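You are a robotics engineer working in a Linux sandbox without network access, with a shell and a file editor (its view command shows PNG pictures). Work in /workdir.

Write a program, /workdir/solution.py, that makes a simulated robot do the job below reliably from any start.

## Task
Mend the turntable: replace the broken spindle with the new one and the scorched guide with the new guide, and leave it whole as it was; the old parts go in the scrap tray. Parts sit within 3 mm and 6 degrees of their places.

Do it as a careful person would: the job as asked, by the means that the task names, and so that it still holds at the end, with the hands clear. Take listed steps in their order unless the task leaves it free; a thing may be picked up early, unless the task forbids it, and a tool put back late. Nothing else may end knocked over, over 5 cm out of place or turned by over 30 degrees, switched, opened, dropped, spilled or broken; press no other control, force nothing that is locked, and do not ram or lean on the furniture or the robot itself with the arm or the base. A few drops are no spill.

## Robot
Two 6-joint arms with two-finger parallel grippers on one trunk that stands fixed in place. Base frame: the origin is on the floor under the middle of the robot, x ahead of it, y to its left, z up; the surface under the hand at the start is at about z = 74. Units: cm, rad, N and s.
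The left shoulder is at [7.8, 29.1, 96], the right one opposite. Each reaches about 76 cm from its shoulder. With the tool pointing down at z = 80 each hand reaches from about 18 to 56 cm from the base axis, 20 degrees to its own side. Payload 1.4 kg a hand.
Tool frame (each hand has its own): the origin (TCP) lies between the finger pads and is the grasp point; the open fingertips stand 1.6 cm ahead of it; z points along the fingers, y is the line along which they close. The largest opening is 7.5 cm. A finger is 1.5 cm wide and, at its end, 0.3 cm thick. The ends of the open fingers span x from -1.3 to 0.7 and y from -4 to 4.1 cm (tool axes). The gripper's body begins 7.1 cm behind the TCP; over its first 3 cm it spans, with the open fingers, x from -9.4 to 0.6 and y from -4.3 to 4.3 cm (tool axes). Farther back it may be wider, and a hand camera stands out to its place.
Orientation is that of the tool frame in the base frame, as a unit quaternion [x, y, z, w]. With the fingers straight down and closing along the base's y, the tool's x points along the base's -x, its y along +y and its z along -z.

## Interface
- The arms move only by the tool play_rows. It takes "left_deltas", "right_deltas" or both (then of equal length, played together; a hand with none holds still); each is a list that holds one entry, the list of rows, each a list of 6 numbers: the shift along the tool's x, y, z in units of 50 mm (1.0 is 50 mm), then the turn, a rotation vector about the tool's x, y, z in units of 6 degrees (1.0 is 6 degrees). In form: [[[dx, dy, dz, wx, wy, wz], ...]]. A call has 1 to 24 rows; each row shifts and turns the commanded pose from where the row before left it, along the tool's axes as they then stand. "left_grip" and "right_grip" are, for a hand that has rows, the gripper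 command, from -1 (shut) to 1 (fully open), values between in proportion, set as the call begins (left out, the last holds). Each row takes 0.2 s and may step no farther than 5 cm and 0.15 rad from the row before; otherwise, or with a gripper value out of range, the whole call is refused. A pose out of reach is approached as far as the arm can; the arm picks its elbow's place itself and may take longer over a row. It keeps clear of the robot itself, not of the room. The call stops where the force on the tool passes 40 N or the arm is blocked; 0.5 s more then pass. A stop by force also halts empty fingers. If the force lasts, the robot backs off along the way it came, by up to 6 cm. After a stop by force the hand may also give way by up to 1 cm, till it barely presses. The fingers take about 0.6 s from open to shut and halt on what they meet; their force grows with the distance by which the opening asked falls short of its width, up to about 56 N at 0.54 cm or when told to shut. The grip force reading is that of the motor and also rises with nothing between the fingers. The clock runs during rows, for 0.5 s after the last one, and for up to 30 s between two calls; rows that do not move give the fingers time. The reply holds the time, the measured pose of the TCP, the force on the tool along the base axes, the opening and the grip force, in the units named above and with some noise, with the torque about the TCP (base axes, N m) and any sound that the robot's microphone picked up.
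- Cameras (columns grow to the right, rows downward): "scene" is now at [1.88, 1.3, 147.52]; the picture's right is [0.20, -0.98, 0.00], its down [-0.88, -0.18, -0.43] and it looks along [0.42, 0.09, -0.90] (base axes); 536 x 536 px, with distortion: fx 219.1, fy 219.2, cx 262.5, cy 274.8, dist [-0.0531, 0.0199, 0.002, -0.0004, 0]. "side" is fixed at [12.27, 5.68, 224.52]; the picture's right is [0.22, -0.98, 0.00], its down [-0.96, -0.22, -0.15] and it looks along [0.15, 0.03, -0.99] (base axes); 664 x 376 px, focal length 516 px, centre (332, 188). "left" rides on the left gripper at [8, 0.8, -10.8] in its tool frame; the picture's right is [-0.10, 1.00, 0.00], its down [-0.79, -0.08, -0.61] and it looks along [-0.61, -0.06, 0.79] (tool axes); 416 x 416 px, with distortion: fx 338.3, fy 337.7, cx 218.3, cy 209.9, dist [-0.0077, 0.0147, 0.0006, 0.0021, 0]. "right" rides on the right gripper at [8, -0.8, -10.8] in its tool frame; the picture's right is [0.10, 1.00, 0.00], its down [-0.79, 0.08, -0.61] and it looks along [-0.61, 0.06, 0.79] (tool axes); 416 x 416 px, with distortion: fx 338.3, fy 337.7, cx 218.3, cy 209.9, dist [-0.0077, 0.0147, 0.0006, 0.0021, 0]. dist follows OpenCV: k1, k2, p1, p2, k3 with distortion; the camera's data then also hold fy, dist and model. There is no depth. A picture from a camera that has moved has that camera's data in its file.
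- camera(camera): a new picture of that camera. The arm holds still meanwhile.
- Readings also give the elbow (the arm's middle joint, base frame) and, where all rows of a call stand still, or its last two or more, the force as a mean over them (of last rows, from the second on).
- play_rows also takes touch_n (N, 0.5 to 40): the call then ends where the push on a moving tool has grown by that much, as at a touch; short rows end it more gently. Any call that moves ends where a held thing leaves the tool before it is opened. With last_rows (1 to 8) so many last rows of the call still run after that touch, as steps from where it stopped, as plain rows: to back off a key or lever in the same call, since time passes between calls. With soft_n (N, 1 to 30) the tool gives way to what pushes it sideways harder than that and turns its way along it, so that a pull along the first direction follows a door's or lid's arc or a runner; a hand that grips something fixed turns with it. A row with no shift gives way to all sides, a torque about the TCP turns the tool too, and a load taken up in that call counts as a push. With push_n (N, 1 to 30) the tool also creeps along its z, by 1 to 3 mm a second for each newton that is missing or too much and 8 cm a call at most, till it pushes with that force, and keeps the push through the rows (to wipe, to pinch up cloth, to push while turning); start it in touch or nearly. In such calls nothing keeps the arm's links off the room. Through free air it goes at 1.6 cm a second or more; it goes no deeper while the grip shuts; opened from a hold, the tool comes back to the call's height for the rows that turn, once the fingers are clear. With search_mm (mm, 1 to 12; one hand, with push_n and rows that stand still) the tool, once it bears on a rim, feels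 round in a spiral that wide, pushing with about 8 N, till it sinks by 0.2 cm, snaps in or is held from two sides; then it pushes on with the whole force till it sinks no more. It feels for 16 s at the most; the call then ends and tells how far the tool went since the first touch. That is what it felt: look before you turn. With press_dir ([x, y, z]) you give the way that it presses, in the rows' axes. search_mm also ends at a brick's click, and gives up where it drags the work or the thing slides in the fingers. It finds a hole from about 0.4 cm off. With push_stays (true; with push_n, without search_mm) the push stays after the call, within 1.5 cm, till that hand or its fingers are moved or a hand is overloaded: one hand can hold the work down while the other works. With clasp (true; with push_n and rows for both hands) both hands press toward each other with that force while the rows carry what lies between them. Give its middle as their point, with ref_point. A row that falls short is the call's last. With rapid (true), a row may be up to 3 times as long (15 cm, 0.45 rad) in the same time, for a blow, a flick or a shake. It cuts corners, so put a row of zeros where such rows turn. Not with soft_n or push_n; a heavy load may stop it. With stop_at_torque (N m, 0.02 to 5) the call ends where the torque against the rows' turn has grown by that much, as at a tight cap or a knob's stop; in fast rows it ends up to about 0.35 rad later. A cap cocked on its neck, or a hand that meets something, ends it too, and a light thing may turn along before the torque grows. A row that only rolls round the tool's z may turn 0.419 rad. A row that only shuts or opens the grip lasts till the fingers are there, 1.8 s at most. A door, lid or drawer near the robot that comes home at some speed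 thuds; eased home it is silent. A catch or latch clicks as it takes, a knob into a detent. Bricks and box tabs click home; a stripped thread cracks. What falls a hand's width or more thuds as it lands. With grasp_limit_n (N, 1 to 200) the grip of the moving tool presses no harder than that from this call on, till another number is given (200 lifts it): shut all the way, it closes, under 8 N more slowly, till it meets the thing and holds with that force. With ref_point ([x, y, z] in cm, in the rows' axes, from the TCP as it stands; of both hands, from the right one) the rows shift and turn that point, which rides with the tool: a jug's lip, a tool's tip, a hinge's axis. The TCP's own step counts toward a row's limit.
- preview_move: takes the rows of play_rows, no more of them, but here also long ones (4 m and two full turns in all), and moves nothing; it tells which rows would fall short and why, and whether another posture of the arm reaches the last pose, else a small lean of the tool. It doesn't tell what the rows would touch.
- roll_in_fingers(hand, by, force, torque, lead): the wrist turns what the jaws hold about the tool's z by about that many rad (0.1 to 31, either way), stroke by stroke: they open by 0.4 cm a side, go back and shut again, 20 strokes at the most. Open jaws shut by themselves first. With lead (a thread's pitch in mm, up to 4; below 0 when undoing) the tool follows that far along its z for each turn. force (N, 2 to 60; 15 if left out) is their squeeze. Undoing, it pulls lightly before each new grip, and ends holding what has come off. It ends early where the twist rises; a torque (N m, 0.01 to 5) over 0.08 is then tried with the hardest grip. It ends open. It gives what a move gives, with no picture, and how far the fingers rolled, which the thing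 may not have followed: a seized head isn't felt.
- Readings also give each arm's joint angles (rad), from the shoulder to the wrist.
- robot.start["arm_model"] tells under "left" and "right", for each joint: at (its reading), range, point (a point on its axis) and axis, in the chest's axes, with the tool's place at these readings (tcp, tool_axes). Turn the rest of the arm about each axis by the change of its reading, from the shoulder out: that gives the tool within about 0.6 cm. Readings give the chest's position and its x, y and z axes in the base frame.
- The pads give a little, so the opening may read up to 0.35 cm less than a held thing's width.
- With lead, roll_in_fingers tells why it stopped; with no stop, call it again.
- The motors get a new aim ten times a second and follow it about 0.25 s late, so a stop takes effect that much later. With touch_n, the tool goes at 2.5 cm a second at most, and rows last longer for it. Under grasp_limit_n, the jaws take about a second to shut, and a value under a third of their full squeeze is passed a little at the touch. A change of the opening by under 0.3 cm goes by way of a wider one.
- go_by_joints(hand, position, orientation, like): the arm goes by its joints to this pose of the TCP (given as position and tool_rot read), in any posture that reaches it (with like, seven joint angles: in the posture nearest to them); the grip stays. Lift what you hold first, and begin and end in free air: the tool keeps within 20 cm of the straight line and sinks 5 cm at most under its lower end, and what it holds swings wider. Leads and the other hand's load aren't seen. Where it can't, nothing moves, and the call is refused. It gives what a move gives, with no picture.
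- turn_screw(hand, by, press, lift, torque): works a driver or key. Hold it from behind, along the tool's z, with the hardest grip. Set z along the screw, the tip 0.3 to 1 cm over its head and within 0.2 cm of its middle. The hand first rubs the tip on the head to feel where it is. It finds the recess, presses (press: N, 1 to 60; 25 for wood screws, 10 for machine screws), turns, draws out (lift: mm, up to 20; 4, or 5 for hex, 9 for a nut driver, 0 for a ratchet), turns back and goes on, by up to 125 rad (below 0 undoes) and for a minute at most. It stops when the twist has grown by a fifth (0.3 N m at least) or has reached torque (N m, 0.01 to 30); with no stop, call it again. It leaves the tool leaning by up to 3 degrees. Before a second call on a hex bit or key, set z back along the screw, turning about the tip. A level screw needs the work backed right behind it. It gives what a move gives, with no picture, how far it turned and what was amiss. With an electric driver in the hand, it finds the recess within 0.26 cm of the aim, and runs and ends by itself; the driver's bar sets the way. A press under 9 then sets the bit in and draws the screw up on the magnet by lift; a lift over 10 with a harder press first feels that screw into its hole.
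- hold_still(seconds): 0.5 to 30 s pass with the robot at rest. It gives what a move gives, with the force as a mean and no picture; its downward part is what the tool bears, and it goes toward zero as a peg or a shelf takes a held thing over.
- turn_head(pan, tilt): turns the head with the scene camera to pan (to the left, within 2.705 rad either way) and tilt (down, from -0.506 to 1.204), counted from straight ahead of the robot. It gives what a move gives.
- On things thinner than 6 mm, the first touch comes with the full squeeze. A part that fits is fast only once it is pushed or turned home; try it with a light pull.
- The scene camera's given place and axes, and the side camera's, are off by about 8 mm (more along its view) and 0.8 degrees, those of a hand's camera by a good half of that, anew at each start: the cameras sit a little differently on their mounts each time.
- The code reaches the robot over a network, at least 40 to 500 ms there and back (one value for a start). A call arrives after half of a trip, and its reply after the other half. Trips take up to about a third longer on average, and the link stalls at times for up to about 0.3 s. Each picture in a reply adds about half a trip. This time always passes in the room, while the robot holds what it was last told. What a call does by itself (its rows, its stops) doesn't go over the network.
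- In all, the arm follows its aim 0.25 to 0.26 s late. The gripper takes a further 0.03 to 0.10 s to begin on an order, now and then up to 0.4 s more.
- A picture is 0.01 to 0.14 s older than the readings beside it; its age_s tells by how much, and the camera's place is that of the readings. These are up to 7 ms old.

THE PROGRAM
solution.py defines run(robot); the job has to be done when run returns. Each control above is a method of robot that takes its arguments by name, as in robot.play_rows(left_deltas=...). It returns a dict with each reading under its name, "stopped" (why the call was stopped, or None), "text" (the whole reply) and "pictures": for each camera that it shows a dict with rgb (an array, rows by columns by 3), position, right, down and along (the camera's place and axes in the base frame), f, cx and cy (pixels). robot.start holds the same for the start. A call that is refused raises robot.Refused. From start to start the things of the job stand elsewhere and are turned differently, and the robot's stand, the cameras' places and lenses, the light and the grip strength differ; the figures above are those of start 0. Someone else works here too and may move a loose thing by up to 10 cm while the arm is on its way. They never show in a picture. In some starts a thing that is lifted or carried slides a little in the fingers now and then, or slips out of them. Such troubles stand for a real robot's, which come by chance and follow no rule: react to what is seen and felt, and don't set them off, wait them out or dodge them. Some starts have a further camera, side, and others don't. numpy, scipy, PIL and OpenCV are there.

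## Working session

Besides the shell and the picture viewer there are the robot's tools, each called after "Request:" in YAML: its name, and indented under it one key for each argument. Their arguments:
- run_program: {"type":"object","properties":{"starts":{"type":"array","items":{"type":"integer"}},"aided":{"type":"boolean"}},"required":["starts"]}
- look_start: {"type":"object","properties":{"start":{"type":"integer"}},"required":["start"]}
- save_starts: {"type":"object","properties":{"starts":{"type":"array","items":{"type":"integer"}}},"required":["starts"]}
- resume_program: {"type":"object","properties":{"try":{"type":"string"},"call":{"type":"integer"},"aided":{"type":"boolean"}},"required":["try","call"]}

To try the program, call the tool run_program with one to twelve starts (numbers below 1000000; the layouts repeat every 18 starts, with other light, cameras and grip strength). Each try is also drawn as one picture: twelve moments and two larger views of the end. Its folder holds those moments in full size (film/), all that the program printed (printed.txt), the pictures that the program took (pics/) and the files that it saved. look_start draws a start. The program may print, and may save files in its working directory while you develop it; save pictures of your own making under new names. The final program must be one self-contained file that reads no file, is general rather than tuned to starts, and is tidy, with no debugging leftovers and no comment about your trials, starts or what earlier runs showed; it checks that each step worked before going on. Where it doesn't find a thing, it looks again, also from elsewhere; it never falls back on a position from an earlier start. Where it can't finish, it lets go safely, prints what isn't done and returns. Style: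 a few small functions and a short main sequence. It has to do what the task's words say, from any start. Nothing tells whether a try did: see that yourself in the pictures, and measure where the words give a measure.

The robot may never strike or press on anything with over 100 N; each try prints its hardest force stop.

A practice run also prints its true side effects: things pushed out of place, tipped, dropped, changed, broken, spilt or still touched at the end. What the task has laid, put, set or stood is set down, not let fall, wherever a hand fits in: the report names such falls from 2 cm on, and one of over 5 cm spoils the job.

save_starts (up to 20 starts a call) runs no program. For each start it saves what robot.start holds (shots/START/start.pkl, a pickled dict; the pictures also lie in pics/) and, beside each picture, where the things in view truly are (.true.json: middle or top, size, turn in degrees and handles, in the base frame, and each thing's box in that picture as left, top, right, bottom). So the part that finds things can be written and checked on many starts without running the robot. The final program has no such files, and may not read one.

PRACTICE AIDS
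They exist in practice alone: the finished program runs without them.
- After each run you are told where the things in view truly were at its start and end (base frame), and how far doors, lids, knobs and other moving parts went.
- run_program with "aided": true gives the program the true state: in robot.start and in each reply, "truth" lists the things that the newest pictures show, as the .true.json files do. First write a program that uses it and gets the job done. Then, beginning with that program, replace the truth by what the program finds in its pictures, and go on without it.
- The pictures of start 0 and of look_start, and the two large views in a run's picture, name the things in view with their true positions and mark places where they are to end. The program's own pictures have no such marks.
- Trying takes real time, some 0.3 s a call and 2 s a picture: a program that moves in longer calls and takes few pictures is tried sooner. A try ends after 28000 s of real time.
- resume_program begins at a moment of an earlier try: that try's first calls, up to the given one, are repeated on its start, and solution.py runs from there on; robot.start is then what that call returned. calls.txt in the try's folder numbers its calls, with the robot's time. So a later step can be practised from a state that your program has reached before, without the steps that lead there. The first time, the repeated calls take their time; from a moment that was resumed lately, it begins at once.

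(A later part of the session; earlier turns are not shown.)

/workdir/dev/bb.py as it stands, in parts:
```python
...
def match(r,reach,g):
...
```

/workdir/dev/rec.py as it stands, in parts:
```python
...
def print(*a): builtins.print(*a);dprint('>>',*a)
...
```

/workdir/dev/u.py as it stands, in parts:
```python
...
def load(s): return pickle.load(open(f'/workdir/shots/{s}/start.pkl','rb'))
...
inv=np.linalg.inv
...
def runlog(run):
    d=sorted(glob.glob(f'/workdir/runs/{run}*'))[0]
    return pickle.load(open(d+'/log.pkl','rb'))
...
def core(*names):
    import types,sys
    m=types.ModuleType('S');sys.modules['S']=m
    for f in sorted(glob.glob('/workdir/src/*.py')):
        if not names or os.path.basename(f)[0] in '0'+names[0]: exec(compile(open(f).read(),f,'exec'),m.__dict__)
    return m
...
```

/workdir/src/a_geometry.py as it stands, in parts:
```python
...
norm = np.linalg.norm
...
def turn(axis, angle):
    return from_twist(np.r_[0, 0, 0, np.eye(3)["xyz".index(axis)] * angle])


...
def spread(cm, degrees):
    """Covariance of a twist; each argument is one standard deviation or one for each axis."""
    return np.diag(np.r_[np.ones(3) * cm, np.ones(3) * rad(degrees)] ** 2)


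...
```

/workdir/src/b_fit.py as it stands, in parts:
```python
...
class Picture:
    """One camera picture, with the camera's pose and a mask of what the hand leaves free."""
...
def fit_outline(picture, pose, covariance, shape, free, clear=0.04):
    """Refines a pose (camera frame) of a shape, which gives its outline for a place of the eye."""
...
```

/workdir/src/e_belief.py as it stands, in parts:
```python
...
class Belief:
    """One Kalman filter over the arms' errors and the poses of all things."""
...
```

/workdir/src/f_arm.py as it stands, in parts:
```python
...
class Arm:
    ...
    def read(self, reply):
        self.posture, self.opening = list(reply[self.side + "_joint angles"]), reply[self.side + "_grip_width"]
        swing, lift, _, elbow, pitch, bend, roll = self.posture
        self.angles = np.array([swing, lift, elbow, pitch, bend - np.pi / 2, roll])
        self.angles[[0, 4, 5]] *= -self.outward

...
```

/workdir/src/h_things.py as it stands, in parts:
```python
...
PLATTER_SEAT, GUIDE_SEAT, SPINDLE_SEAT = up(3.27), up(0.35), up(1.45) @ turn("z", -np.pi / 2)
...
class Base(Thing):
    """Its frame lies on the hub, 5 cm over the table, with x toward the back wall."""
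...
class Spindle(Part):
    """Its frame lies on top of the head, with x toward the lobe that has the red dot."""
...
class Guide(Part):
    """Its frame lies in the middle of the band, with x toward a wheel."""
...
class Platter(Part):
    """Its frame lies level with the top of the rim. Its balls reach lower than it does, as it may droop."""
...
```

View /workdir/v/a.png

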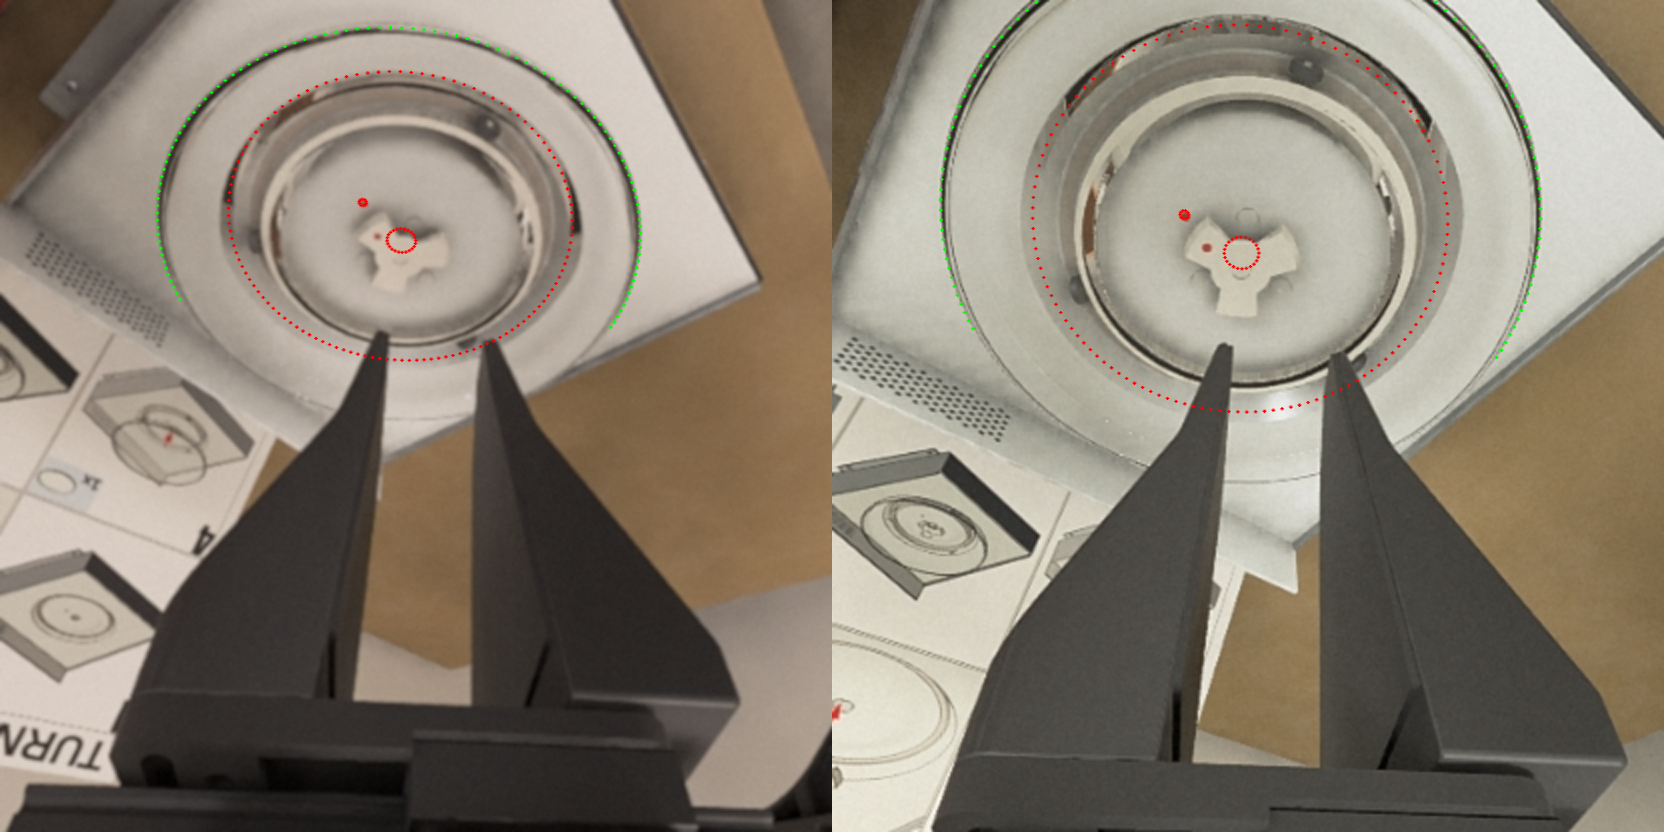

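```bash
cd /workdir/dev; awk '/^#2(3[3-9]|[4-8][0-9]) |pic 2[3-8][0-9] |^>>/' ../runs/042_start9/dbg.txt | cut -c1-200; cat > t.py <<'E'
from u import *
L=runlog('042_start9')
for i in range(236,268):
    n,k,o=L[i];t=[t for t in o.get('truth',[]) if t['name']=='glass platter']
    print(i,n,len(k.get('left_deltas',[[]])[0]),k.get('left_grip',''),o.get('left_position'),o.get('left_grip_width'),o.get('left_gripper_force'),o.get('left_contact_force'),(t[0]['centre'],t[0]['tilt']) if t else '',o.get('stopped') or '',o.get('heard') or '')
E
python t.py
```

```text
   pic 230 r base OK* 0.96/124 chi 0 [41.99 -8.3  79.03] yaw -1.8 tilt 0.1  
   pic 230 r new spindle OK 0.73/83 chi 0 [42.06 -8.25 80.58] yaw -91.7 tilt 0.7 rel [0.08 0.05 1.54] TRUE [43.0, -7.2, 79.0] -90.0 0
   pic 230 r new guide OK 0.99/155 chi 0 [41.94 -8.27 79.32] yaw 77.8 tilt 0.6 rel [-0.05  0.03  0.29] TRUE [42.9, -7.0, 79.2] -40.0 0
   pic 233 l glass platter NO 0.04/5 chi 0 [40.07 46.76 76.23] yaw 21.2 tilt 0.3  TRUE [36.7, 42.6, 75.2] -67.0 0
   pic 233 l glass platter OK 1.00/86 chi 0 [36.98 41.84 76.27] yaw -0.0 tilt 0.8  TRUE [36.7, 42.6, 75.2] -67.0 0
#234 t416 r to [ 36.  -11.   98.3] err [0.01 0.16 0.23] [ 0.4  0.  -0.5] trim 9 Fz 0.5 w 1.87   
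   pic 236 r base OK* 0.89/109 chi 2 [41.99 -8.3  79.03] yaw -1.7 tilt 0.1  
   pic 236 r new spindle OK 0.92/101 chi 0 [42.07 -8.25 80.57] yaw -91.6 tilt 0.7 rel [0.08 0.05 1.54] TRUE [43.0, -7.2, 79.0] -90.0 0
#238 t421 l to [28.4 53.3 80. ] err [ 0.1   0.12 -0.08] [ 0.4 -0.1 -0.1] trim 2 Fz 0.0 w 2.4   
#239 t424 l to [29.5 52.5 77.7] err [-0.05  0.16  0.11] [ 0.3 -0.1  0.4] trim 3 Fz -0.9 w 2.4   
#240 t425 l to [29.5 52.5 77.7] err [-0.04 -0.09 -0.05] [-0.3  0.3 -0.1] trim 2 Fz 0.1 w 2.4   
#241 t427 l to [30.3 51.9 76.1] err [-0.01  0.1  -0.04] [ 0.2 -0.1 -0. ] trim 2 Fz 0.2 w 2.4   
#245 t433 l to [30.3 52.  78.7] err [ 1.01 -1.38  1.86] [-5.  -3.9  0.8] trim 26 Fz -0.5 w 0.59   
#246 t436 l to [30.3 52.  80.4] err [ 0.57 -0.67  1.05] [-2.9 -2.3  0.8] trim 53 Fz -0.1 w 0.59   
#248 t446 l to [40.2  3.7 86.4] err [ 2.59 -1.59  2.62] [-5.  -6.7  0.4] trim 59 Fz -0.1 w 0.59   
   pic 250 r base OK* 1.00/25 chi 1 [41.99 -8.3  79.03] yaw -1.7 tilt 0.1  
   pic 250 r new spindle OK 0.82/91 chi 1 [42.07 -8.24 80.56] yaw -91.6 tilt 0.7 rel [0.08 0.06 1.53] TRUE [43.0, -7.2, 79.0] -90.0 0
   pic 250 r glass platter NO 0.17/8 chi 4 [44.57 -9.81 90.37] yaw -1.3 tilt 8.4  TRUE [38.2, 41.8, 75.2] -64.0 0
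   pic 250 r glass platter NO 0.22/11 chi 4 [44.57 -9.81 90.37] yaw -1.3 tilt 8.4  TRUE [38.2, 41.8, 75.2] -64.0 0
   pic 250 r glass platter NO 0.19/11 chi 0 [44.57 -9.81 90.37] yaw -1.3 tilt 8.4  TRUE [38.2, 41.8, 75.2] -64.0 0
   pic 252 r base OK* 1.00/25 chi 0 [41.99 -8.3  79.03] yaw -1.7 tilt 0.1  
   pic 252 r new spindle OK 0.83/92 chi 0 [42.08 -8.24 80.56] yaw -91.6 tilt 0.7 rel [0.08 0.06 1.52] TRUE [43.0, -7.2, 79.0] -90.0 0
   pic 252 r glass platter NO 0.18/9 chi 3 [44.57 -9.81 90.37] yaw -1.3 tilt 8.4  TRUE [38.2, 41.8, 75.2] -64.0 0
   pic 252 r glass platter NO 0.18/9 chi 1 [44.57 -9.81 90.37] yaw -1.3 tilt 8.4  TRUE [38.2, 41.8, 75.2] -64.0 0
   pic 252 r glass platter NO 0.15/9 chi 0 [44.57 -9.81 90.37] yaw -1.3 tilt 8.4  TRUE [38.2, 41.8, 75.2] -64.0 0
   pic 254 r base OK* 1.00/25 chi 0 [41.99 -8.3  79.03] yaw -1.7 tilt 0.1  
   pic 254 r new spindle OK 0.86/96 chi 0 [42.08 -8.24 80.55] yaw -91.6 tilt 0.7 rel [0.09 0.06 1.52] TRUE [43.0, -7.2, 79.0] -90.0 0
   pic 254 r glass platter NO 0.18/10 chi 2 [44.57 -9.81 90.37] yaw -1.3 tilt 8.4  TRUE [38.2, 41.8, 75.2] -64.0 0
   pic 254 r glass platter NO 0.18/9 chi 4 [44.57 -9.81 90.37] yaw -1.3 tilt 8.4  TRUE [38.2, 41.8, 75.2] -64.0 0
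   pic 254 r glass platter NO 0.18/11 chi 0 [44.57 -9.81 90.37] yaw -1.3 tilt 8.4  TRUE [38.2, 41.8, 75.2] -64.0 0
   pic 256 r base OK* 1.00/25 chi 0 [41.99 -8.3  79.03] yaw -1.7 tilt 0.1  
   pic 256 r new spindle OK 0.87/96 chi 0 [42.09 -8.23 80.54] yaw -91.6 tilt 0.7 rel [0.09 0.06 1.51] TRUE [43.0, -7.2, 79.0] -90.0 0
   pic 256 r glass platter NO 0.19/9 chi 5 [44.57 -9.81 90.37] yaw -1.3 tilt 8.4  TRUE [38.2, 41.8, 75.2] -64.0 0
   pic 256 r glass platter NO 0.13/7 chi 2 [44.57 -9.81 90.37] yaw -1.3 tilt 8.4  TRUE [38.2, 41.8, 75.2] -64.0 0
   pic 256 r glass platter NO 0.14/5 chi 4 [44.57 -9.81 90.37] yaw -1.3 tilt 8.4  TRUE [38.2, 41.8, 75.2] -64.0 0
   pic 258 r base OK* 1.00/25 chi 0 [41.99 -8.29 79.03] yaw -1.7 tilt 0.1  
   pic 258 r new spindle OK 0.85/93 chi 0 [42.09 -8.23 80.54] yaw -91.6 tilt 0.7 rel [0.1  0.07 1.51] TRUE [43.0, -7.2, 79.0] -90.0 0
   pic 258 r glass platter NO 0.18/9 chi 4 [44.57 -9.8  90.37] yaw -1.3 tilt 8.4  TRUE [38.2, 41.8, 75.2] -64.0 0
   pic 258 r glass platter NO 0.21/11 chi 4 [44.57 -9.8  90.37] yaw -1.3 tilt 8.4  TRUE [38.2, 41.8, 75.2] -64.0 0
   pic 258 r glass platter NO 0.20/10 chi 1 [44.57 -9.8  90.37] yaw -1.3 tilt 8.4  TRUE [38.2, 41.8, 75.2] -64.0 0
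   pic 260 r base OK* 1.00/25 chi 0 [41.99 -8.29 79.03] yaw -1.7 tilt 0.1  
   pic 260 r new spindle OK 0.84/92 chi 0 [42.1  -8.23 80.53] yaw -91.6 tilt 0.7 rel [0.1  0.07 1.5 ] TRUE [43.0, -7.2, 79.0] -90.0 0
   pic 260 r glass platter NO 0.19/9 chi 4 [44.57 -9.8  90.37] yaw -1.3 tilt 8.4  TRUE [38.2, 41.8, 75.2] -64.0 0
   pic 260 r glass platter NO 0.18/9 chi 2 [44.57 -9.8  90.37] yaw -1.3 tilt 8.4  TRUE [38.2, 41.8, 75.2] -64.0 0
   pic 260 r glass platter NO 0.13/6 chi 2 [44.57 -9.8  90.37] yaw -1.3 tilt 8.4  TRUE [38.2, 41.8, 75.2] -64.0 0
>> glass platter: it is not to be seen in the fingers; trying again
#262 t469 l to [30.3 52.  80.4] err [-0.19 -1.15  0.14] [-3.   0.2 -0.3] trim 75 Fz -0.4 w 0.59   
#263 t473 l to [30.8 52.7 77.6] err [ 0.05 -0.2  -0.08] [-0.6 -0.3 -0. ] trim 78 Fz -0.8 w 0.59   
#264 t476 l to [30.3 51.6 75.8] err [0.6  0.42 1.23] [-0.4 -2.8  0.8] trim 78 Fz 9.5 w 0.62 1.0  
#265 t478 l to [30.9 52.  77. ] err [ 0.07 -0.07  0.19] [-0.5 -0.4  0.2] trim 2 Fz 2.1 w 0.62 0  
#267 t483 l to [29.2 53.1 82.9] err [-0.   -0.23  0.09] [-0.  -0.1 -0.1] trim 3 Fz -0.3 w 2.42   
#268 t487 r to [ 32. -42.  97.] err [ 0.02  0.02 -0.32] [-0.1  0.6  0.8] trim 10 Fz 0.3 w 1.87   
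#269 t490 l to [33.  39.4 98. ] err [-0.19 -0.05  0.08] [-0.3  0.2 -0.4] trim 2 Fz -1.3 w 2.42   
   pic 271 l glass platter OK 1.00/111 chi 16 [38.14 41.41 76.47] yaw 23.8 tilt 1.0  TRUE [38.2, 41.8, 75.2] -64.0 0
#272 t496 r to [ 36.  -11.   98.3] err [0.07 0.35 0.11] [ 0.3  0.4 -1. ] trim 12 Fz 1.9 w 1.87   
   pic 274 r base OK* 0.87/108 chi 0 [41.98 -8.26 79.04] yaw -1.6 tilt 0.1  
   pic 274 r new spindle OK 0.89/98 chi 0 [42.08 -8.2  80.53] yaw -91.5 tilt 0.8 rel [0.1  0.06 1.49] TRUE [43.0, -7.2, 79.0] -90.0 0
#276 t501 l to [29.  52.4 80.2] err [ 0.02  0.1  -0.12] [ 0.2  0.2 -0.1] trim 2 Fz -0.8 w 2.42   
#277 t504 l to [30.2 51.6 77.9] err [-0.21  0.31  0.05] [0.  0.1 0.5] trim 3 Fz 0.0 w 2.42   
#278 t505 l to [30.2 51.6 77.9] err [-0.08  0.17  0.06] [0.1 0.1 0.2] trim 4 Fz -0.3 w 2.42   
#279 t507 l to [31.  51.2 76.4] err [-0.08  0.02  0.03] [0.1 0.  0.1] trim 4 Fz -0.3 w 2.42   
#282 t511 l to [31.  51.2 76.2] err [-0.09 -0.01 -0.06] [0.  0.2 0. ] trim 5 Fz 1.0 w 2.4   
#283 t513 l to [31.  51.2 76.2] err [-0.07 -0.08 -0.02] [-0.2  0.1  0. ] trim 5 Fz -0.3 w 2.4   
#286 t516 l to [31.  51.2 76. ] err [-0.   -0.06  0.04] [-0.2 -0.1  0. ] trim 4 Fz -0.5 w 2.35   
#288 t521 l to [31.  51.3 79.1] err [-0.19 -0.06  0.  ] [-0.5  0.1  0.3] trim 4 Fz -5.5 w 0.48   
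#289 t524 l to [31.  51.3 80.8] err [ 0.09 -0.08  0.02] [-0.5  0.   0.2] trim 4 Fz -6.6 w 0.48   
236 camera 0  None None None None ([36.7, 42.6, 75.2], 0)  
237 play_rows 2 -0.36 [31.7, 42.77, 97.28] 2.4 0.1 [-1.3, -1.1, -0.3] ([36.7, 42.6, 75.2], 0)  
238 play_rows 12  [27.61, 54.01, 79.85] 2.4 0.0 [0.5, 1.3, 0.0] ([36.7, 42.6, 75.2], 0)  
239 play_rows 9  [28.72, 53.24, 77.71] 2.4 0.0 [0.6, 0.9, -0.9] ([36.7, 42.6, 75.2], 0)  
240 play_rows 4  [28.73, 52.98, 77.59] 2.4 0.0 [0.3, -0.8, 0.1] ([36.7, 42.6, 75.2], 0)  
241 play_rows 8  [29.58, 52.64, 76.02] 2.4 0.1 [0.2, 0.2, 0.2] ([36.7, 42.6, 75.2], 0)  
242 play_rows 2 -1.0 [29.52, 52.85, 76.05] 0.62 1.3 [-1.7, -1.5, -0.1] ([37.3, 42.9, 75.2], 0) stopped in row 1 (left hand): the force on the tool passed its limit at 40 N (the readings are from after the stop); the commanded pose is now the measured one 
243 play_rows 2  [29.51, 52.84, 76.06] 0.62 1.4 [-1.1, -0.9, -0.3] ([37.3, 42.9, 75.2], 0)  
244 go_by_joints 0  [29.48, 52.87, 76.06] 0.62 1.6 [-0.7, -1.2, 0.0] ([37.3, 42.9, 75.2], 0)  
245 play_rows 14  [30.73, 51.14, 80.54] 0.59 0.0 [1.8, 2.2, -0.5] ([38.2, 41.8, 75.2], 0)  
246 play_rows 12  [30.31, 51.87, 81.46] 0.59 0.0 [0.2, -0.6, -0.1] ([38.2, 41.8, 75.2], 0)  
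247 play_rows 24  [38.93, 23.9, 85.44] 0.59 0.1 [-3.6, 0.4, -0.6] ([38.2, 41.8, 75.2], 0)  
248 play_rows 19  [43.4, 2.59, 89.06] 0.59 0.1 [-2.7, 0.6, -0.1] ([38.2, 41.8, 75.2], 0)  
249 play_rows 0  [43.45, 2.59, 89.07] 0.59 0.2 [0.7, -0.8, 0.2] ([38.2, 41.8, 75.2], 0)  
250 camera 0  None None None None ([38.2, 41.8, 75.2], 0)  
251 play_rows 0  [43.45, 2.59, 89.07] 0.59 0.1 [-0.3, -0.7, 0.0] ([38.2, 41.8, 75.2], 0)  
252 camera 0  None None None None ([38.2, 41.8, 75.2], 0)  
253 play_rows 0  [43.45, 2.59, 89.08] 0.59 0.1 [0.4, -0.5, 0.2] ([38.2, 41.8, 75.2], 0)  
254 camera 0  None None None None ([38.2, 41.8, 75.2], 0)  
255 play_rows 0  [43.45, 2.58, 89.08] 0.59 0.1 [0.9, 0.0, -0.8] ([38.2, 41.8, 75.2], 0)  
256 camera 0  None None None None ([38.2, 41.8, 75.2], 0)  
257 play_rows 0  [43.46, 2.58, 89.09] 0.59 0.0 [0.5, -0.2, 0.1] ([38.2, 41.8, 75.2], 0)  
258 camera 0  None None None None ([38.2, 41.8, 75.2], 0)  
259 play_rows 0  [43.46, 2.58, 89.09] 0.59 0.1 [0.3, -0.6, -0.2] ([38.2, 41.8, 75.2], 0)  
260 camera 0  None None None None ([38.2, 41.8, 75.2], 0)  
261 play_rows 24  [37.24, 28.65, 84.75] 0.59 0.1 [-3.2, -2.1, -1.2] ([38.2, 41.8, 75.2], 0)  
262 play_rows 21  [29.48, 51.37, 80.55] 0.59 0.0 [-0.1, -0.7, -0.4] ([38.2, 41.8, 75.2], 0)  
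263 play_rows 14  [30.2, 53.05, 77.58] 0.59 0.1 [0.3, -0.4, -0.8] ([38.2, 41.8, 75.2], 0)  
264 play_rows 14  [30.21, 52.58, 77.03] 0.62 1.5 [-3.4, 1.1, 9.5] ([38.2, 41.8, 75.2], 0)  
265 play_rows 6  [30.17, 52.69, 77.15] 0.62 0.7 [-0.5, -2.8, 2.1] ([38.2, 41.8, 75.2], 0)  
266 play_rows 2 -0.36 [30.12, 52.96, 77.03] 2.42 0.0 [0.5, 1.6, 1.1] ([38.2, 41.8, 75.2], 0)  
267 play_rows 16  [28.38, 53.48, 82.86] 2.42 0.1 [0.4, 0.7, -0.3] ([38.2, 41.8, 75.2], 0)  
```

```bash
cd /workdir/dev; for s in 1 12 13 15; do echo start $s; python ev.py 042_start$s | sed -n '/replace_spindle/,/replace_guide/p' | grep -v broken | tail -n +4; done; cat > t.py <<'E'
from u import *
import collections
for d in sorted(glob.glob('/workdir/runs/042*')):
    L=pickle.load(open(d+'/log.pkl','rb'));D=collections.defaultdict(list);g={'left':None,'right':None}
    for n,k,o in L:
        for h in g:
            if h+'_grip' in k: g[h]=k['grasp_limit_n'] if k[h+'_grip']==-1 else None
            if g[h] and n=='play_rows': D[g[h]].append(o[h+'_gripper_force'])
    print(d[-10:],{k:np.percentile(v,[0,10,50,100]) for k,v in D.items()})
E
python t.py
```

```text
start 1
   #121r z80.4 w3.90  
123 r new spindle OK 0.77/60 [ 25.12 -21.47 79.58] -18.7 0.8 TRUE [25.8, -21.2, 78.2] -19.0 1
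127 r new spindle OK 0.73/57 rel [0.05 0.11 4.2 ] -89.1 0.9 TRUE [38.0, 12.9, 81.6] -90.0 1
137 r new spindle OK 0.79/62 rel [0.21 0.23 3.53] -89.8 1.2 TRUE [38.2, 13.1, 80.9] -90.0 2
140 r new spindle OK 0.81/63 rel [0.14 0.08 3.28] -89.9 0.9 TRUE [38.1, 12.9, 80.7] -90.0 1
   #144r z87.3 w5.58  
146 r new spindle OK 0.79/85 rel [0.22 0.02 1.43] -89.9 0.4 TRUE [38.0, 12.8, 79.0] -90.0 0
   #156r z84. w3.93 pop 
158 r new spindle NO 0.37/26 rel [0.28 0.03 4.4 ] -90.1 0.4 TRUE [38.1, 12.8, 82.0] -90.0 0
161 r new spindle NO 0.36/25 rel [0.03 0.12 4.43] -89.7 0.1 TRUE [37.9, 12.7, 82.0] -90.0 0
164 r new spindle OK 0.63/43 rel [0.06 0.16 3.25] -89.5 0.7 TRUE [37.9, 12.8, 80.8] -90.0 0
171 r new spindle OK 0.69/46 rel [0.02 0.1 3.29] -89.4 0.4 TRUE [37.9, 12.7, 80.8] -90.0 0
178 r new spindle OK 0.61/40 rel [0.17 0.22 3.53] -89.5 0.4 TRUE [38.1, 12.9, 81.0] -90.0 0
   #184r z87.2 w5.61  
186 r new spindle OK 0.66/68 rel [0.09 0.15 1.49] -89.6 0.2 TRUE [38.0, 12.8, 79.0] -90.0 0
===== replace_guide 186
start 12
   #133r z80.4 w3.98  
135 r new spindle OK 0.92/66 [ 28.96 -25.34 79.84] -60.3 1.1 TRUE [29.1, -25.9, 78.3] -62.0 1
139 r new spindle OK 0.81/59 rel [ 0.31 -0.36 4.52] -89.0 0.4 TRUE [48.3, -7.6, 81.9] -90.0 1
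145 r new spindle OK 0.88/63 rel [ 0.21 -0.06 3.19] -89.0 0.5 TRUE [48.2, -7.3, 80.6] -91.0 1
155 r new spindle OK 0.85/61 rel [0.1 0.05 3.34] -88.9 0.4 TRUE [48.1, -7.2, 80.7] -90.0 1
   #160r z87.4 w5.57  
162 r new spindle OK 0.84/90 rel [0.15 0.01 1.44] -89.0 0.8 TRUE [48.0, -7.2, 79.0] -90.0 0
   #174r z84.1 w3.96 pop 
176 r new spindle OK 0.87/62 rel [-0.05 -0.04 4.17] -90.9 1.0 TRUE [47.9, -7.3, 81.7] -92.0 0
179 r new spindle OK 0.89/63 rel [ 0.04 -0.14 4.27] -89.0 0.6 TRUE [48.0, -7.4, 81.7] -90.0 1
184 r new spindle OK 0.86/61 rel [ 0.17 -0.02 3.23] -88.8 0.8 TRUE [48.2, -7.2, 80.7] -90.0 2
193 r new spindle OK 0.89/63 rel [0.19 0.13 3.37] -88.7 0.8 TRUE [48.2, -7.1, 80.8] -90.0 2
198 r new spindle OK 0.77/55 rel [0.08 0.11 3.23] -88.6 0.5 TRUE [48.1, -7.1, 80.6] -90.0 1
206 r new spindle OK 0.89/63 rel [0.2 0.13 3.36] -88.8 0.6 TRUE [48.2, -7.0, 80.8] -90.0 1
213 r new spindle OK 0.82/58 rel [0.04 0.07 3.39] -88.8 1.0 TRUE [48.0, -7.1, 80.8] -90.0 0
221 r new spindle OK 0.90/64 rel [0.18 0.02 3.41] -88.7 1.1 TRUE [48.2, -7.2, 80.8] -90.0 2
228 r new spindle OK 0.92/65 rel [0.17 0.08 3.42] -88.6 1.0 TRUE [48.2, -7.1, 80.8] -90.0 2
   #232r z87.4 w5.64  
234 r new spindle OK 0.86/91 rel [0.18 0.02 1.43] -88.6 0.7 TRUE [48.0, -7.2, 79.0] -90.0 0
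   #246r z84.1 w3.89 pop 
248 r new spindle OK 0.87/65 rel [0.21 0.06 4.43] -90.3 2.9 TRUE [48.1, -7.2, 82.0] -92.0 3
251 r new spindle OK 0.78/58 rel [0.08 0.04 4.54] -88.6 0.3 TRUE [48.0, -7.2, 82.0] -90.0 1
254 r new spindle OK 0.91/67 rel [0.28 0.13 3.44] -88.6 1.0 TRUE [48.2, -7.1, 80.9] -90.0 2
   #268r z87.6 w5.57  
270 r new spindle OK 0.82/88 rel [0.18 0.03 1.44] -88.3 1.0 TRUE [48.0, -7.2, 79.0] -90.0 0
===== replace_guide 270
start 13
   #121r z80.3 w3.98  
123 r new spindle OK 0.75/63 [ 25.88 -16.55 79.63] 1.0 0.2 TRUE [26.0, -16.7, 78.3] 0.0 0
127 r new spindle OK 0.60/50 rel [ 0.14 -0.16 4.53] -89.6 0.6 TRUE [43.1, 7.6, 82.0] -90.0 1
136 r new spindle OK 0.70/58 rel [0.14 0.22 3.4 ] -90.0 0.7 TRUE [43.0, 8.1, 80.8] -91.0 1
139 r new spindle OK 0.70/58 rel [0.12 0.2 3.35] -90.0 0.7 TRUE [43.0, 8.0, 80.8] -91.0 1
145 r new spindle OK 0.73/61 rel [0.21 0.24 3.26] -90.1 0.4 TRUE [43.1, 8.0, 80.7] -91.0 0
150 r new spindle OK 0.75/62 rel [0.11 0.11 3.24] -90.2 0.5 TRUE [43.0, 7.9, 80.7] -91.0 0
   #156r z87.2 w5.56  
158 r new spindle OK 0.80/87 rel [0.21 0.02 1.49] -90.5 0.3 TRUE [43.0, 7.8, 79.0] -91.0 0
   #171r z84. w3.94 pop 
173 r new spindle NO 0.49/34 rel [0.17 0.01 4.88] -90.4 0.4 TRUE [43.0, 7.8, 82.4] -91.0 0
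176 r new spindle NO 0.40/28 rel [-0.13 0.24 4.53] -89.3 0.3 TRUE [42.7, 7.9, 82.0] -89.0 1
183 r new spindle OK 0.67/46 rel [-0.01 0.12 3.21] -89.2 0.6 TRUE [42.9, 7.8, 80.7] -89.0 1
189 r new spindle OK 0.67/46 rel [0.06 0.1 3.34] -89.2 0.4 TRUE [43.0, 7.9, 80.8] -89.0 1
   #193r z87. w5.64  
195 r new spindle OK 0.80/84 rel [0.08 0.13 1.48] -88.9 0.2 TRUE [43.0, 7.8, 79.0] -89.0 0
===== replace_guide 195
start 15
   #125r z80.4 w3.92  
127 r new spindle OK 0.70/51 [ 35.41 -31.89 79.79] 2.5 1.1 TRUE [36.3, -31.6, 78.3] 4.0 1
131 r new spindle OK 0.72/53 rel [0.21 0.19 4.79] -90.4 0.4 TRUE [48.1, 3.0, 82.3] -89.0 0
140 r new spindle OK 0.91/67 rel [0.16 0.09 3.22] -90.8 0.7 TRUE [48.1, 2.9, 80.7] -90.0 1
147 r new spindle OK 0.84/62 rel [ 0.04 -0.04 2.93] -90.7 0.7 TRUE [47.9, 2.8, 80.4] -90.0 0
153 r new spindle OK 0.84/62 rel [0.26 0.11 3.44] -90.7 0.7 TRUE [48.2, 2.9, 80.9] -90.0 1
163 r new spindle OK 0.85/63 rel [0.44 0.24 3.47] -90.6 0.7 TRUE [48.3, 3.0, 80.9] -90.0 1
   #177r z87.2 w5.59  
179 r new spindle OK 0.84/91 rel [0.15 0.01 1.47] -90.8 0.5 TRUE [48.0, 2.8, 79.0] -90.0 0
   #192r z84.2 w3.83 pop 
194 r new spindle OK 0.75/59 rel [ 0.01 -0.1 4.01] -91.8 1.4 TRUE [48.1, 2.8, 81.5] -92.0 1
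197 r new spindle OK 0.69/55 rel [ 0.19 -0.29 4.24] -91.1 0.5 TRUE [48.2, 2.5, 81.7] -91.0 1
207 r new spindle OK 0.81/65 rel [0.2 0.06 3.35] -90.6 1.2 TRUE [48.2, 2.9, 80.8] -90.0 3
   #223r z87.5 w5.61  
225 r new spindle OK 0.86/93 rel [0.18 0.01 1.5 ] -90.9 0.1 TRUE [48.0, 2.8, 79.0] -90.0 0
   #238r z84.1 w3.92 pop 
240 r new spindle OK 0.65/50 rel [-0.14 -0.14 4.27] -91.0 2.3 TRUE [47.8, 2.6, 81.7] -91.0 0
243 r new spindle OK 0.62/47 rel [ 0.29 -0.23 4.33] -90.9 0.5 TRUE [48.3, 2.6, 81.8] -91.0 2
248 r new spindle OK 0.72/55 rel [0.22 0.06 3.41] -90.7 1.1 TRUE [48.2, 2.9, 80.8] -91.0 3
258 r new spindle OK 0.78/59 rel [0.08 0.09 3.33] -90.7 1.0 TRUE [48.0, 2.9, 80.7] -91.0 2
   #264r z87.1 w5.59  
266 r new spindle OK 0.86/91 rel [0.17 0.01 1.51] -91.0 0.3 TRUE [48.0, 2.8, 79.0] -91.0 0
===== replace_guide 266
042_start1 {200: array([49.5 , 49.69, 50.1 , 50.8 ]), 25: array([22.5 , 22.97, 23.4 , 25.  ]), 30: array([30.1, 30.1, 30.7, 31.1])}
42_start11 {200: array([58.5, 58.7, 59. , 59.5]), 25: array([21. , 21.2, 22. , 23.2]), 30: array([30.1, 30.3, 30.6, 31.5])}
42_start12 {200: array([58.4 , 58.59, 59.  , 59.6 ]), 25: array([21.1, 21.4, 22.1, 23.3]), 30: array([30.3 , 30.4 , 30.75, 31.1 ])}
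42_start13 {200: array([57.5, 57.7, 58. , 58.4]), 25: array([20.1 , 20.43, 21.65, 22.8 ]), 30: array([29.7 , 29.91, 30.2 , 30.5 ])}
42_start15 {200: array([57.2, 57.6, 58. , 58.5]), 25: array([19.9, 20.5, 21.3, 23.6]), 30: array([29.6 , 29.82, 30.3 , 31.1 ])}
42_start16 {200: array([58.2, 58.7, 59. , 59.6]), 25: array([21.6, 21.7, 22.1, 23.6]), 30: array([25.4 , 29.01, 30.35, 31.6 ])}
042_start9 {200: array([ 0. ,  0.1, 57.8, 58.4]), 25: array([21.1 , 21.66, 22.25, 22.8 ]), 30: array([29.4 , 29.84, 30.2 , 30.9 ])}
```

```bash
cd /workdir/dev; cat > gd.py <<'E'
"""guide placements: estimate vs truth after each release"""
from u import *
import sys,re
A=[]
for d in sum((sorted(glob.glob('/workdir/runs/%s*'%a)) for a in sys.argv[1:]),[]):
    out=os.popen('python ev.py %s'%d.split('/')[-1]).read()
    m=re.search(r'glass platter OK .* TRUE \[(.*?), 81.1\]',out)
    if not m: continue
    hub=np.r_[np.array(m[1].split(','),float).round(),79.2];last=None;line=''
    for l in out.split('\n'):
        if 'put_platter_back' in l: line+=' ||'
        m=re.match(r'(\d+) (.) new guide OK \S+ rel \[(.*?)\] (\S+) (\S+) TRUE \[(.*?)\] (\S+) (\S+)',l)
        if m:
            e=np.array(m[3].split(),float);t=np.array(m[6].split(','),float)-hub
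            if abs(t[2])<.15:
                line+=' %s%s%s e(%.2f %.2f) t(%.1f %.1f %s)'%('*' if last else '',m[1],m[2],*e[:2],*t[:2],m[7][:-2])
                if last: A.append(np.r_[t[:2],e[:2]-t[:2]])
                last=None
            else: last=1
    print(d[-11:],line)
A=np.array(A);print(A.mean(0),A.std(0))
E
python gd.py 039 040 042; cat ed.py
```

```text
/039_start0  *267r e(-0.02 0.04) t(0.0 0.0 -40) ||
/039_start1  *280r e(0.05 0.07) t(0.0 0.0 -41) ||
039_start10 
039_start14  *311r e(0.01 0.02) t(0.0 0.0 -40) || 358r e(-0.13 0.01) t(-0.1 0.0 -40)
039_start17 
/039_start2  *237r e(0.06 0.08) t(0.0 0.0 -40) || 284r e(-0.02 0.11) t(0.0 0.1 -39)
/040_start1  *281r e(0.06 0.07) t(0.0 0.0 -40) ||
040_start10  *288r e(-0.00 0.02) t(0.0 0.0 -40) || 340r e(-0.02 0.14) t(-0.1 0.0 -40) 369r e(0.03 0.03) t(0.0 -0.1 -40)
040_start17  *270r e(-0.03 0.03) t(-0.1 0.0 -40) || 318r e(0.13 -0.00) t(0.1 -0.1 -40) 347r e(0.14 -0.03) t(0.1 0.0 -40) 381r e(0.03 -0.16) t(0.1 -0.1 -40)
/040_start6  *328r e(0.05 0.10) t(0.0 0.1 -40) || 411r e(-0.16 0.07) t(0.0 0.2 -40) 443r e(-0.15 0.24) t(-0.2 0.2 -40) *484r e(0.05 0.05) t(0.0 0.0 -40) 528r e(-0.08 0.12) t(0.0 0.1 -40) 588r e(-0.16 0.16) t(-0.2 0.1 -40) *621r e(-0.02 0.07) t(0.0 0.0 -40) 667r e(-0.20 0.05) t(-0.1 0.1 -40) 737r e(-0.19 0.13) t(-0.2 0.2 -39) *777r e(0.07 0.03) t(0.1 0.0 -40) 817r e(-0.03 0.07) t(0.0 0.1 -40)
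/040_start7  *266r e(-0.02 0.06) t(0.0 0.0 -41) || 310r e(-0.14 0.09) t(-0.1 0.1 -41) 337r e(-0.26 0.01) t(-0.2 0.0 -41) 369r e(-0.16 0.04) t(-0.1 0.0 -41) *409r e(-0.03 0.13) t(-0.1 0.0 -41) 457r e(-0.15 0.13) t(-0.2 0.1 -41)
/040_start9  *213r e(-0.01 0.02) t(-0.1 0.0 -40) || *342r e(0.00 0.04) t(0.0 0.0 -40) 380r e(-0.27 -0.03) t(-0.2 0.0 -46) 413r e(-0.14 0.29) t(-0.2 0.3 -45) *450r e(-0.09 0.04) t(-0.1 0.0 -40) 589r e(0.01 -0.57) t(-0.1 -0.4 -40)
/042_start1  *265r e(0.03 0.03) t(0.0 -0.1 -40) || 314r e(0.06 0.12) t(-0.1 -0.1 -40)
042_start11  *231r e(0.02 0.08) t(0.0 0.0 -40) || 280r e(0.04 0.16) t(-0.1 0.0 -40)
042_start12  *345r e(0.00 0.01) t(0.0 0.0 -38) ||
042_start13  *274r e(0.04 0.09) t(0.0 0.0 -40) || 321r e(0.09 0.20) t(0.0 0.1 -40)
042_start15  *349r e(0.05 0.04) t(0.0 0.0 -40) || 426r e(-0.00 -0.17) t(0.0 -0.1 -40)
042_start16  *267r e(-0.06 0.12) t(-0.1 0.0 -160) ||
/042_start9  *230r e(-0.05 0.03) t(-0.1 0.0 -40) || 311r e(-0.05 -0.02) t(-0.2 0.0 -40) 341r e(-0.11 0.07) t(-0.3 0.1 -40)
[-0.022  0.     0.029  0.055] [0.051 0.029 0.033 0.036]
def sub(f,a,b):
    f='/workdir/'+f;s=open(f).read();assert a in s,(f,a);open(f,'w').write(s.replace(a,b,1))
def cut(f,a,b,new=''):
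    f='/workdir/'+f;s=open(f).read();i=s.index(a);j=s.index(b,i+1) if b else len(s);open(f,'w').write(s[:i]+new+s[j:])
```

```bash
cd /workdir/dev; grep -E "pic (309|311|339|341) " ../runs/042_start9/dbg.txt | cut -c1-190; grep -E "pic (278|280) " ../runs/042_start11/dbg.txt | cut -c1-190;  grep -E "pic (319|321) " ../runs/042_start13/dbg.txt | cut -c1-190; cat y8.py; cat ../src/c_shapes.py | sed -n 40,98p
```

```text
   pic 309 r new spindle OK 0.86/95 chi 0 [42.09 -8.18 80.51] yaw -91.4 tilt 0.8 rel [0.11 0.07 1.47] TRUE [43.0, -7.2, 79.0] -90.0 0
   pic 309 r glass platter OK 0.99/70 chi 0 [41.81 -8.39 82.38] yaw -2.1 tilt 1.1 rel [-0.17 -0.14  3.34] TRUE [42.7, -7.2, 81.1] -89.0 0
   pic 311 r new spindle OK 0.85/93 chi 0 [42.1  -8.18 80.5 ] yaw -91.4 tilt 0.8 rel [0.11 0.08 1.47] TRUE [43.0, -7.2, 79.0] -90.0 0
   pic 311 r new guide OK 0.70/98 chi 5 [41.94 -8.27 79.52] yaw 77.4 tilt 0.4 rel [-0.05 -0.02  0.48] TRUE [42.8, -7.0, 79.2] -40.0 0
   pic 339 r new spindle OK 0.86/95 chi 1 [42.12 -8.16 80.48] yaw -91.3 tilt 0.9 rel [0.12 0.09 1.44] TRUE [43.0, -7.2, 79.0] -90.0 0
   pic 339 r glass platter OK 1.00/72 chi 0 [41.79 -8.24 82.47] yaw -2.0 tilt 1.1 rel [-0.2   0.    3.44] TRUE [42.7, -7.1, 81.1] -89.0 0
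   pic 341 r new spindle OK 0.85/94 chi 0 [42.12 -8.16 80.47] yaw -91.3 tilt 0.9 rel [0.12 0.09 1.44] TRUE [43.0, -7.2, 79.0] -90.0 0
   pic 341 r new guide OK 0.72/103 chi 2 [41.88 -8.17 79.66] yaw 77.7 tilt 0.3 rel [-0.11  0.07  0.63] TRUE [42.7, -6.9, 79.2] -40.0 0
   pic 278 r new spindle OK 0.78/84 chi 0 [42.91  7.8  80.59] yaw -90.6 tilt 0.9 rel [0.04 0.05 1.59] TRUE [43.0, 7.8, 79.0] -89.0 0
   pic 278 r glass platter OK 1.00/102 chi 0 [42.77  7.74 82.24] yaw -0.4 tilt 0.8 rel [-0.1   0.    3.24] TRUE [42.9, 8.0, 81.1] -89.0 0
   pic 280 r new spindle OK 0.76/82 chi 0 [42.92  7.79 80.59] yaw -90.6 tilt 0.9 rel [0.04 0.05 1.58] TRUE [43.0, 7.8, 79.0] -89.0 0
   pic 280 r new guide OK 0.76/117 chi 5 [42.92  7.9  79.35] yaw 79.0 tilt 0.8 rel [0.04 0.16 0.35] TRUE [42.9, 8.0, 79.2] -40.0 0
   pic 319 r new spindle OK 0.74/80 chi 0 [42.88  8.28 80.61] yaw -89.1 tilt 1.1 rel [0.03 0.05 1.59] TRUE [43.0, 7.8, 79.0] -89.0 0
   pic 319 r glass platter OK 1.00/103 chi 0 [42.71  8.21 82.25] yaw 0.7 tilt 0.7 rel [-0.14 -0.01  3.24] TRUE [42.9, 8.0, 81.1] -89.0 0
   pic 321 r new spindle OK 0.76/82 chi 0 [42.89  8.28 80.6 ] yaw -89.1 tilt 1.1 rel [0.03 0.05 1.59] TRUE [43.0, 7.8, 79.0] -89.0 0
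   pic 321 r new guide OK 0.87/130 chi 6 [42.94  8.43 79.41] yaw 79.9 tilt 0.8 rel [0.09 0.2  0.4 ] TRUE [43.0, 8.1, 79.2] -40.0 0
def main(r):
    b=Job(r);restore(b);a=b.left;p=b.platter;p.snug=2
    for dz in (0,0.4,-0.25,-0.5,0):
        b.require(p)
        plan=make_plan(b,p,[b.base.pose@PLATTER_SEAT],[a]);g=plan.grasp._replace(tool=up(dz)@plan.grasp.tool,widths=(.2,2))
        t=Transfer(b,p,plan._replace(grasp=g))
        try:
            t.pick();dprint('DZ',dz,'w',a.opening);r.camera(camera='left');r.tr('glass platter')
            r.hold_still(seconds=15);a.call(STILL);dprint('DZ still',a.opening);r.tr('glass platter')
            v=a.pose[:3,:3].T@UP/5
            for amp in (0.5,1,1.5,2,3):
                row=np.r_[v*amp,0,0,0]
                a.call([(-row).tolist(),row.tolist()]*3+STILL);dprint('DZ shake',amp,a.opening);r.tr('glass platter')
                if not .2<a.opening<1.2: break
        except Retry as e: dprint('DZ',e)
        t.let_go()
            blank(mask, picture, apply(tool, (hull + [0, opening / 2, 0]) * [1, side, 1]), margin)


# ---------------------------------------------------------------- solids

Solid = namedtuple("Solid", "middle half rounding")


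def box(x, y, z):
    return Solid(np.mean([x, y, z], 1), np.ptp([x, y, z], 1) / 2, 0.0)


def cylinder(radius, z):
    return box((0, 0), (0, 0), z)._replace(rounding=radius)


def distances(solids, points):
    """From each point to the nearest of the solids."""
    middles, halves, roundings = map(np.array, zip(*solids))
    x, y, z = (np.abs(points[:, None] - middles) - halves).transpose(2, 0, 1)
    level = np.hypot(np.maximum(x, 0), np.maximum(y, 0)) + np.minimum(np.maximum(x, y), 0) - roundings
    return (np.hypot(np.maximum(level, 0), np.maximum(z, 0)) + np.minimum(np.maximum(level, z), 0)).min(1)


def corners(solid):
    ways = circle(1, 0, 24, 0.1, 0.1 + 2 * np.pi)
    return prism(solid.middle + np.sign(ways + UP) * solid.half + solid.rounding * ways, 2 * solid.half[2])


def balls(points, radius):
    return np.c_[points, np.full(len(points), radius)]


def placed(pose, some_balls):
    return np.c_[apply(pose, some_balls[:, :3]), some_balls[:, 3]]


def clearance(some_balls, other_balls):
    return (cdist(some_balls[:, :3], other_balls[:, :3]) - some_balls[:, 3:] - other_balls[:, 3]).min()


def in_sight(eye, points, some_balls):
    """How many of the points no ball hides from the eye."""
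    rays, centres = points - eye, some_balls[:, :3] - eye
    shares = np.clip(rays @ centres.T / (rays ** 2).sum(1, keepdims=True), 0, 1)
    return (norm(centres - shares[..., None] * rays[:, None], axis=2) > some_balls[:, 3]).all(1).sum()


def hand_balls(opening):
    finger = FINGER_BALLS + [0, opening / 2, 0, 0]
    return np.r_[finger, finger * [1, -1, 1, 1], BODY_BALLS]


FINGER_BALLS = np.linspace([[0.6, 0.15, 1.25, 0.15], [0.5, 0.4, -1.3, 0.4], [-0.35, 0.15, 1.25, 0.15], [-2.7, 0.3, -1.4, 0.3]],
                           [[0.5, 0.4, -1.3, 0.4], [0, 1.5, -7, 1.5], [-2.7, 0.3, -1.4, 0.3], [-8, 0.5, -7, 0.8]], 6).reshape(-1, 4)
BODY_BALLS = np.r_[balls([[x, y, -9.5] for x in (-7.5, -4.4, -1.3) for y in (-4.5, -1.5, 1.5, 4.5)], 2.6),
                   balls([[-4.4, 0, z] for z in (-14, -17, -20)], 4.2), [[3, 0, -12.5, 1.5], [8.8, 0, -11.8, 2.8]]]
LINK_RADIUS = 5.0
ROBOT_SOLIDS = (box((-20, 15.5), (-45, 45), (79, 92.5)), box((-20, 13), (-40, 40), (90, 160)))
```

```bash
cd /workdir/dev; cat > t.py <<'E'
from u import *
S=core();import collections
R=collections.defaultdict(list)
for d in sorted(glob.glob('/workdir/runs/04[02]*')):
    L=pickle.load(open(d+'/log.pkl','rb'));O=L[0][2]['obs'];hub=np.array([t for t in L[0][2]['truth'] if t['name']=='glass platter'][0]['centre'])
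    B=None;lasteye=np.zeros(3);b=S.Belief();base,sp,gd,pl=S.Base(b,'b'),S.Spindle(b,'s'),S.Guide(b,'g'),S.Platter(b,'p');last=None;G=None
    for o in O:
        if o['name']=='base' and o['ok']: B=o['pose']
        if o['name']=='new guide' and o['ok']: G=o['pose']
        if o['name']!='new spindle' or not o['ok']: continue
        n,k,out=L[o['n']];T_={t['name']:np.array(t['centre'])-hub for t in out['truth']}
        if abs(T_['new spindle'][2]+2.1)>.05: continue
        hasg=abs(T_.get('new guide',[9,9,9])[2]+1.9)<.05;P_=T_.get('glass platter',np.full(3,99));hasp=abs(P_[2])<.05
        if np.linalg.norm(P_)<15 and not hasp: continue
        C=inv(o['cam'])@B;eye=inv(C)[:3,3]
        key=(hasg,hasp,tuple(eye.round(0)),tuple(P_))
        if key==last: continue
        last=key
        p=S.Picture(out['pictures'][k['camera']]);free=np.unpackbits(o['free'])[:416*416].reshape(416,416).astype(np.float32)
        u=-eye[:2]/np.linalg.norm(eye[:2]);Rm=np.array([u,[-u[1],u[0]]]);tan=np.linalg.norm(eye[:2])/eye[2]
        def fit(seat,shape,t):
            f=S.fit_outline(p,C@seat,S.spread([.3,.3,.001],[.001,.001,2]),shape,free)
            return Rm@((inv(C)@f.pose)[:2,3]-t[:2]),f.share
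        s,_=fit(S.SPINDLE_SEAT,sp.shape,np.zeros(2));line='%s %d%s tan %.2f d %.0f %s'%(d[-10:],o['n'],k['camera'][0],tan,np.linalg.norm(eye),'GLASS' if hasp else 'bare ')
        for name,on,seat,shape,t in (('well',not hasp,np.eye(4),lambda e:base.well,np.zeros(2)),('guide',hasg,S.GUIDE_SEAT@S.turn('z',np.radians(-41)),gd.shape,T_.get('new guide')),('platter',hasp,S.PLATTER_SEAT,pl.shape,P_)):
            if on:
                v,sh=fit(seat,shape,t);line+='  %s %5.2f %5.2f (%.2f)'%(name,*(v-s),sh);R[name,hasp,np.linalg.norm(eye)>26].append(v-s)
        if hasp or o['n']%3==0: print(line)
for k,v in R.items(): print(k,len(v),np.mean(v,0),np.std(v,0))
E
timeout 550 python t.py
```

```text
Traceback (most recent call last):
  File "/workdir/dev/t.py", line 11, in <module>
    n,k,out=L[o['n']];T_={t['name']:np.array(t['centre'])-hub for t in out['truth']}
                                             ~^^^^^^^^^^
KeyError: 'centre'
```

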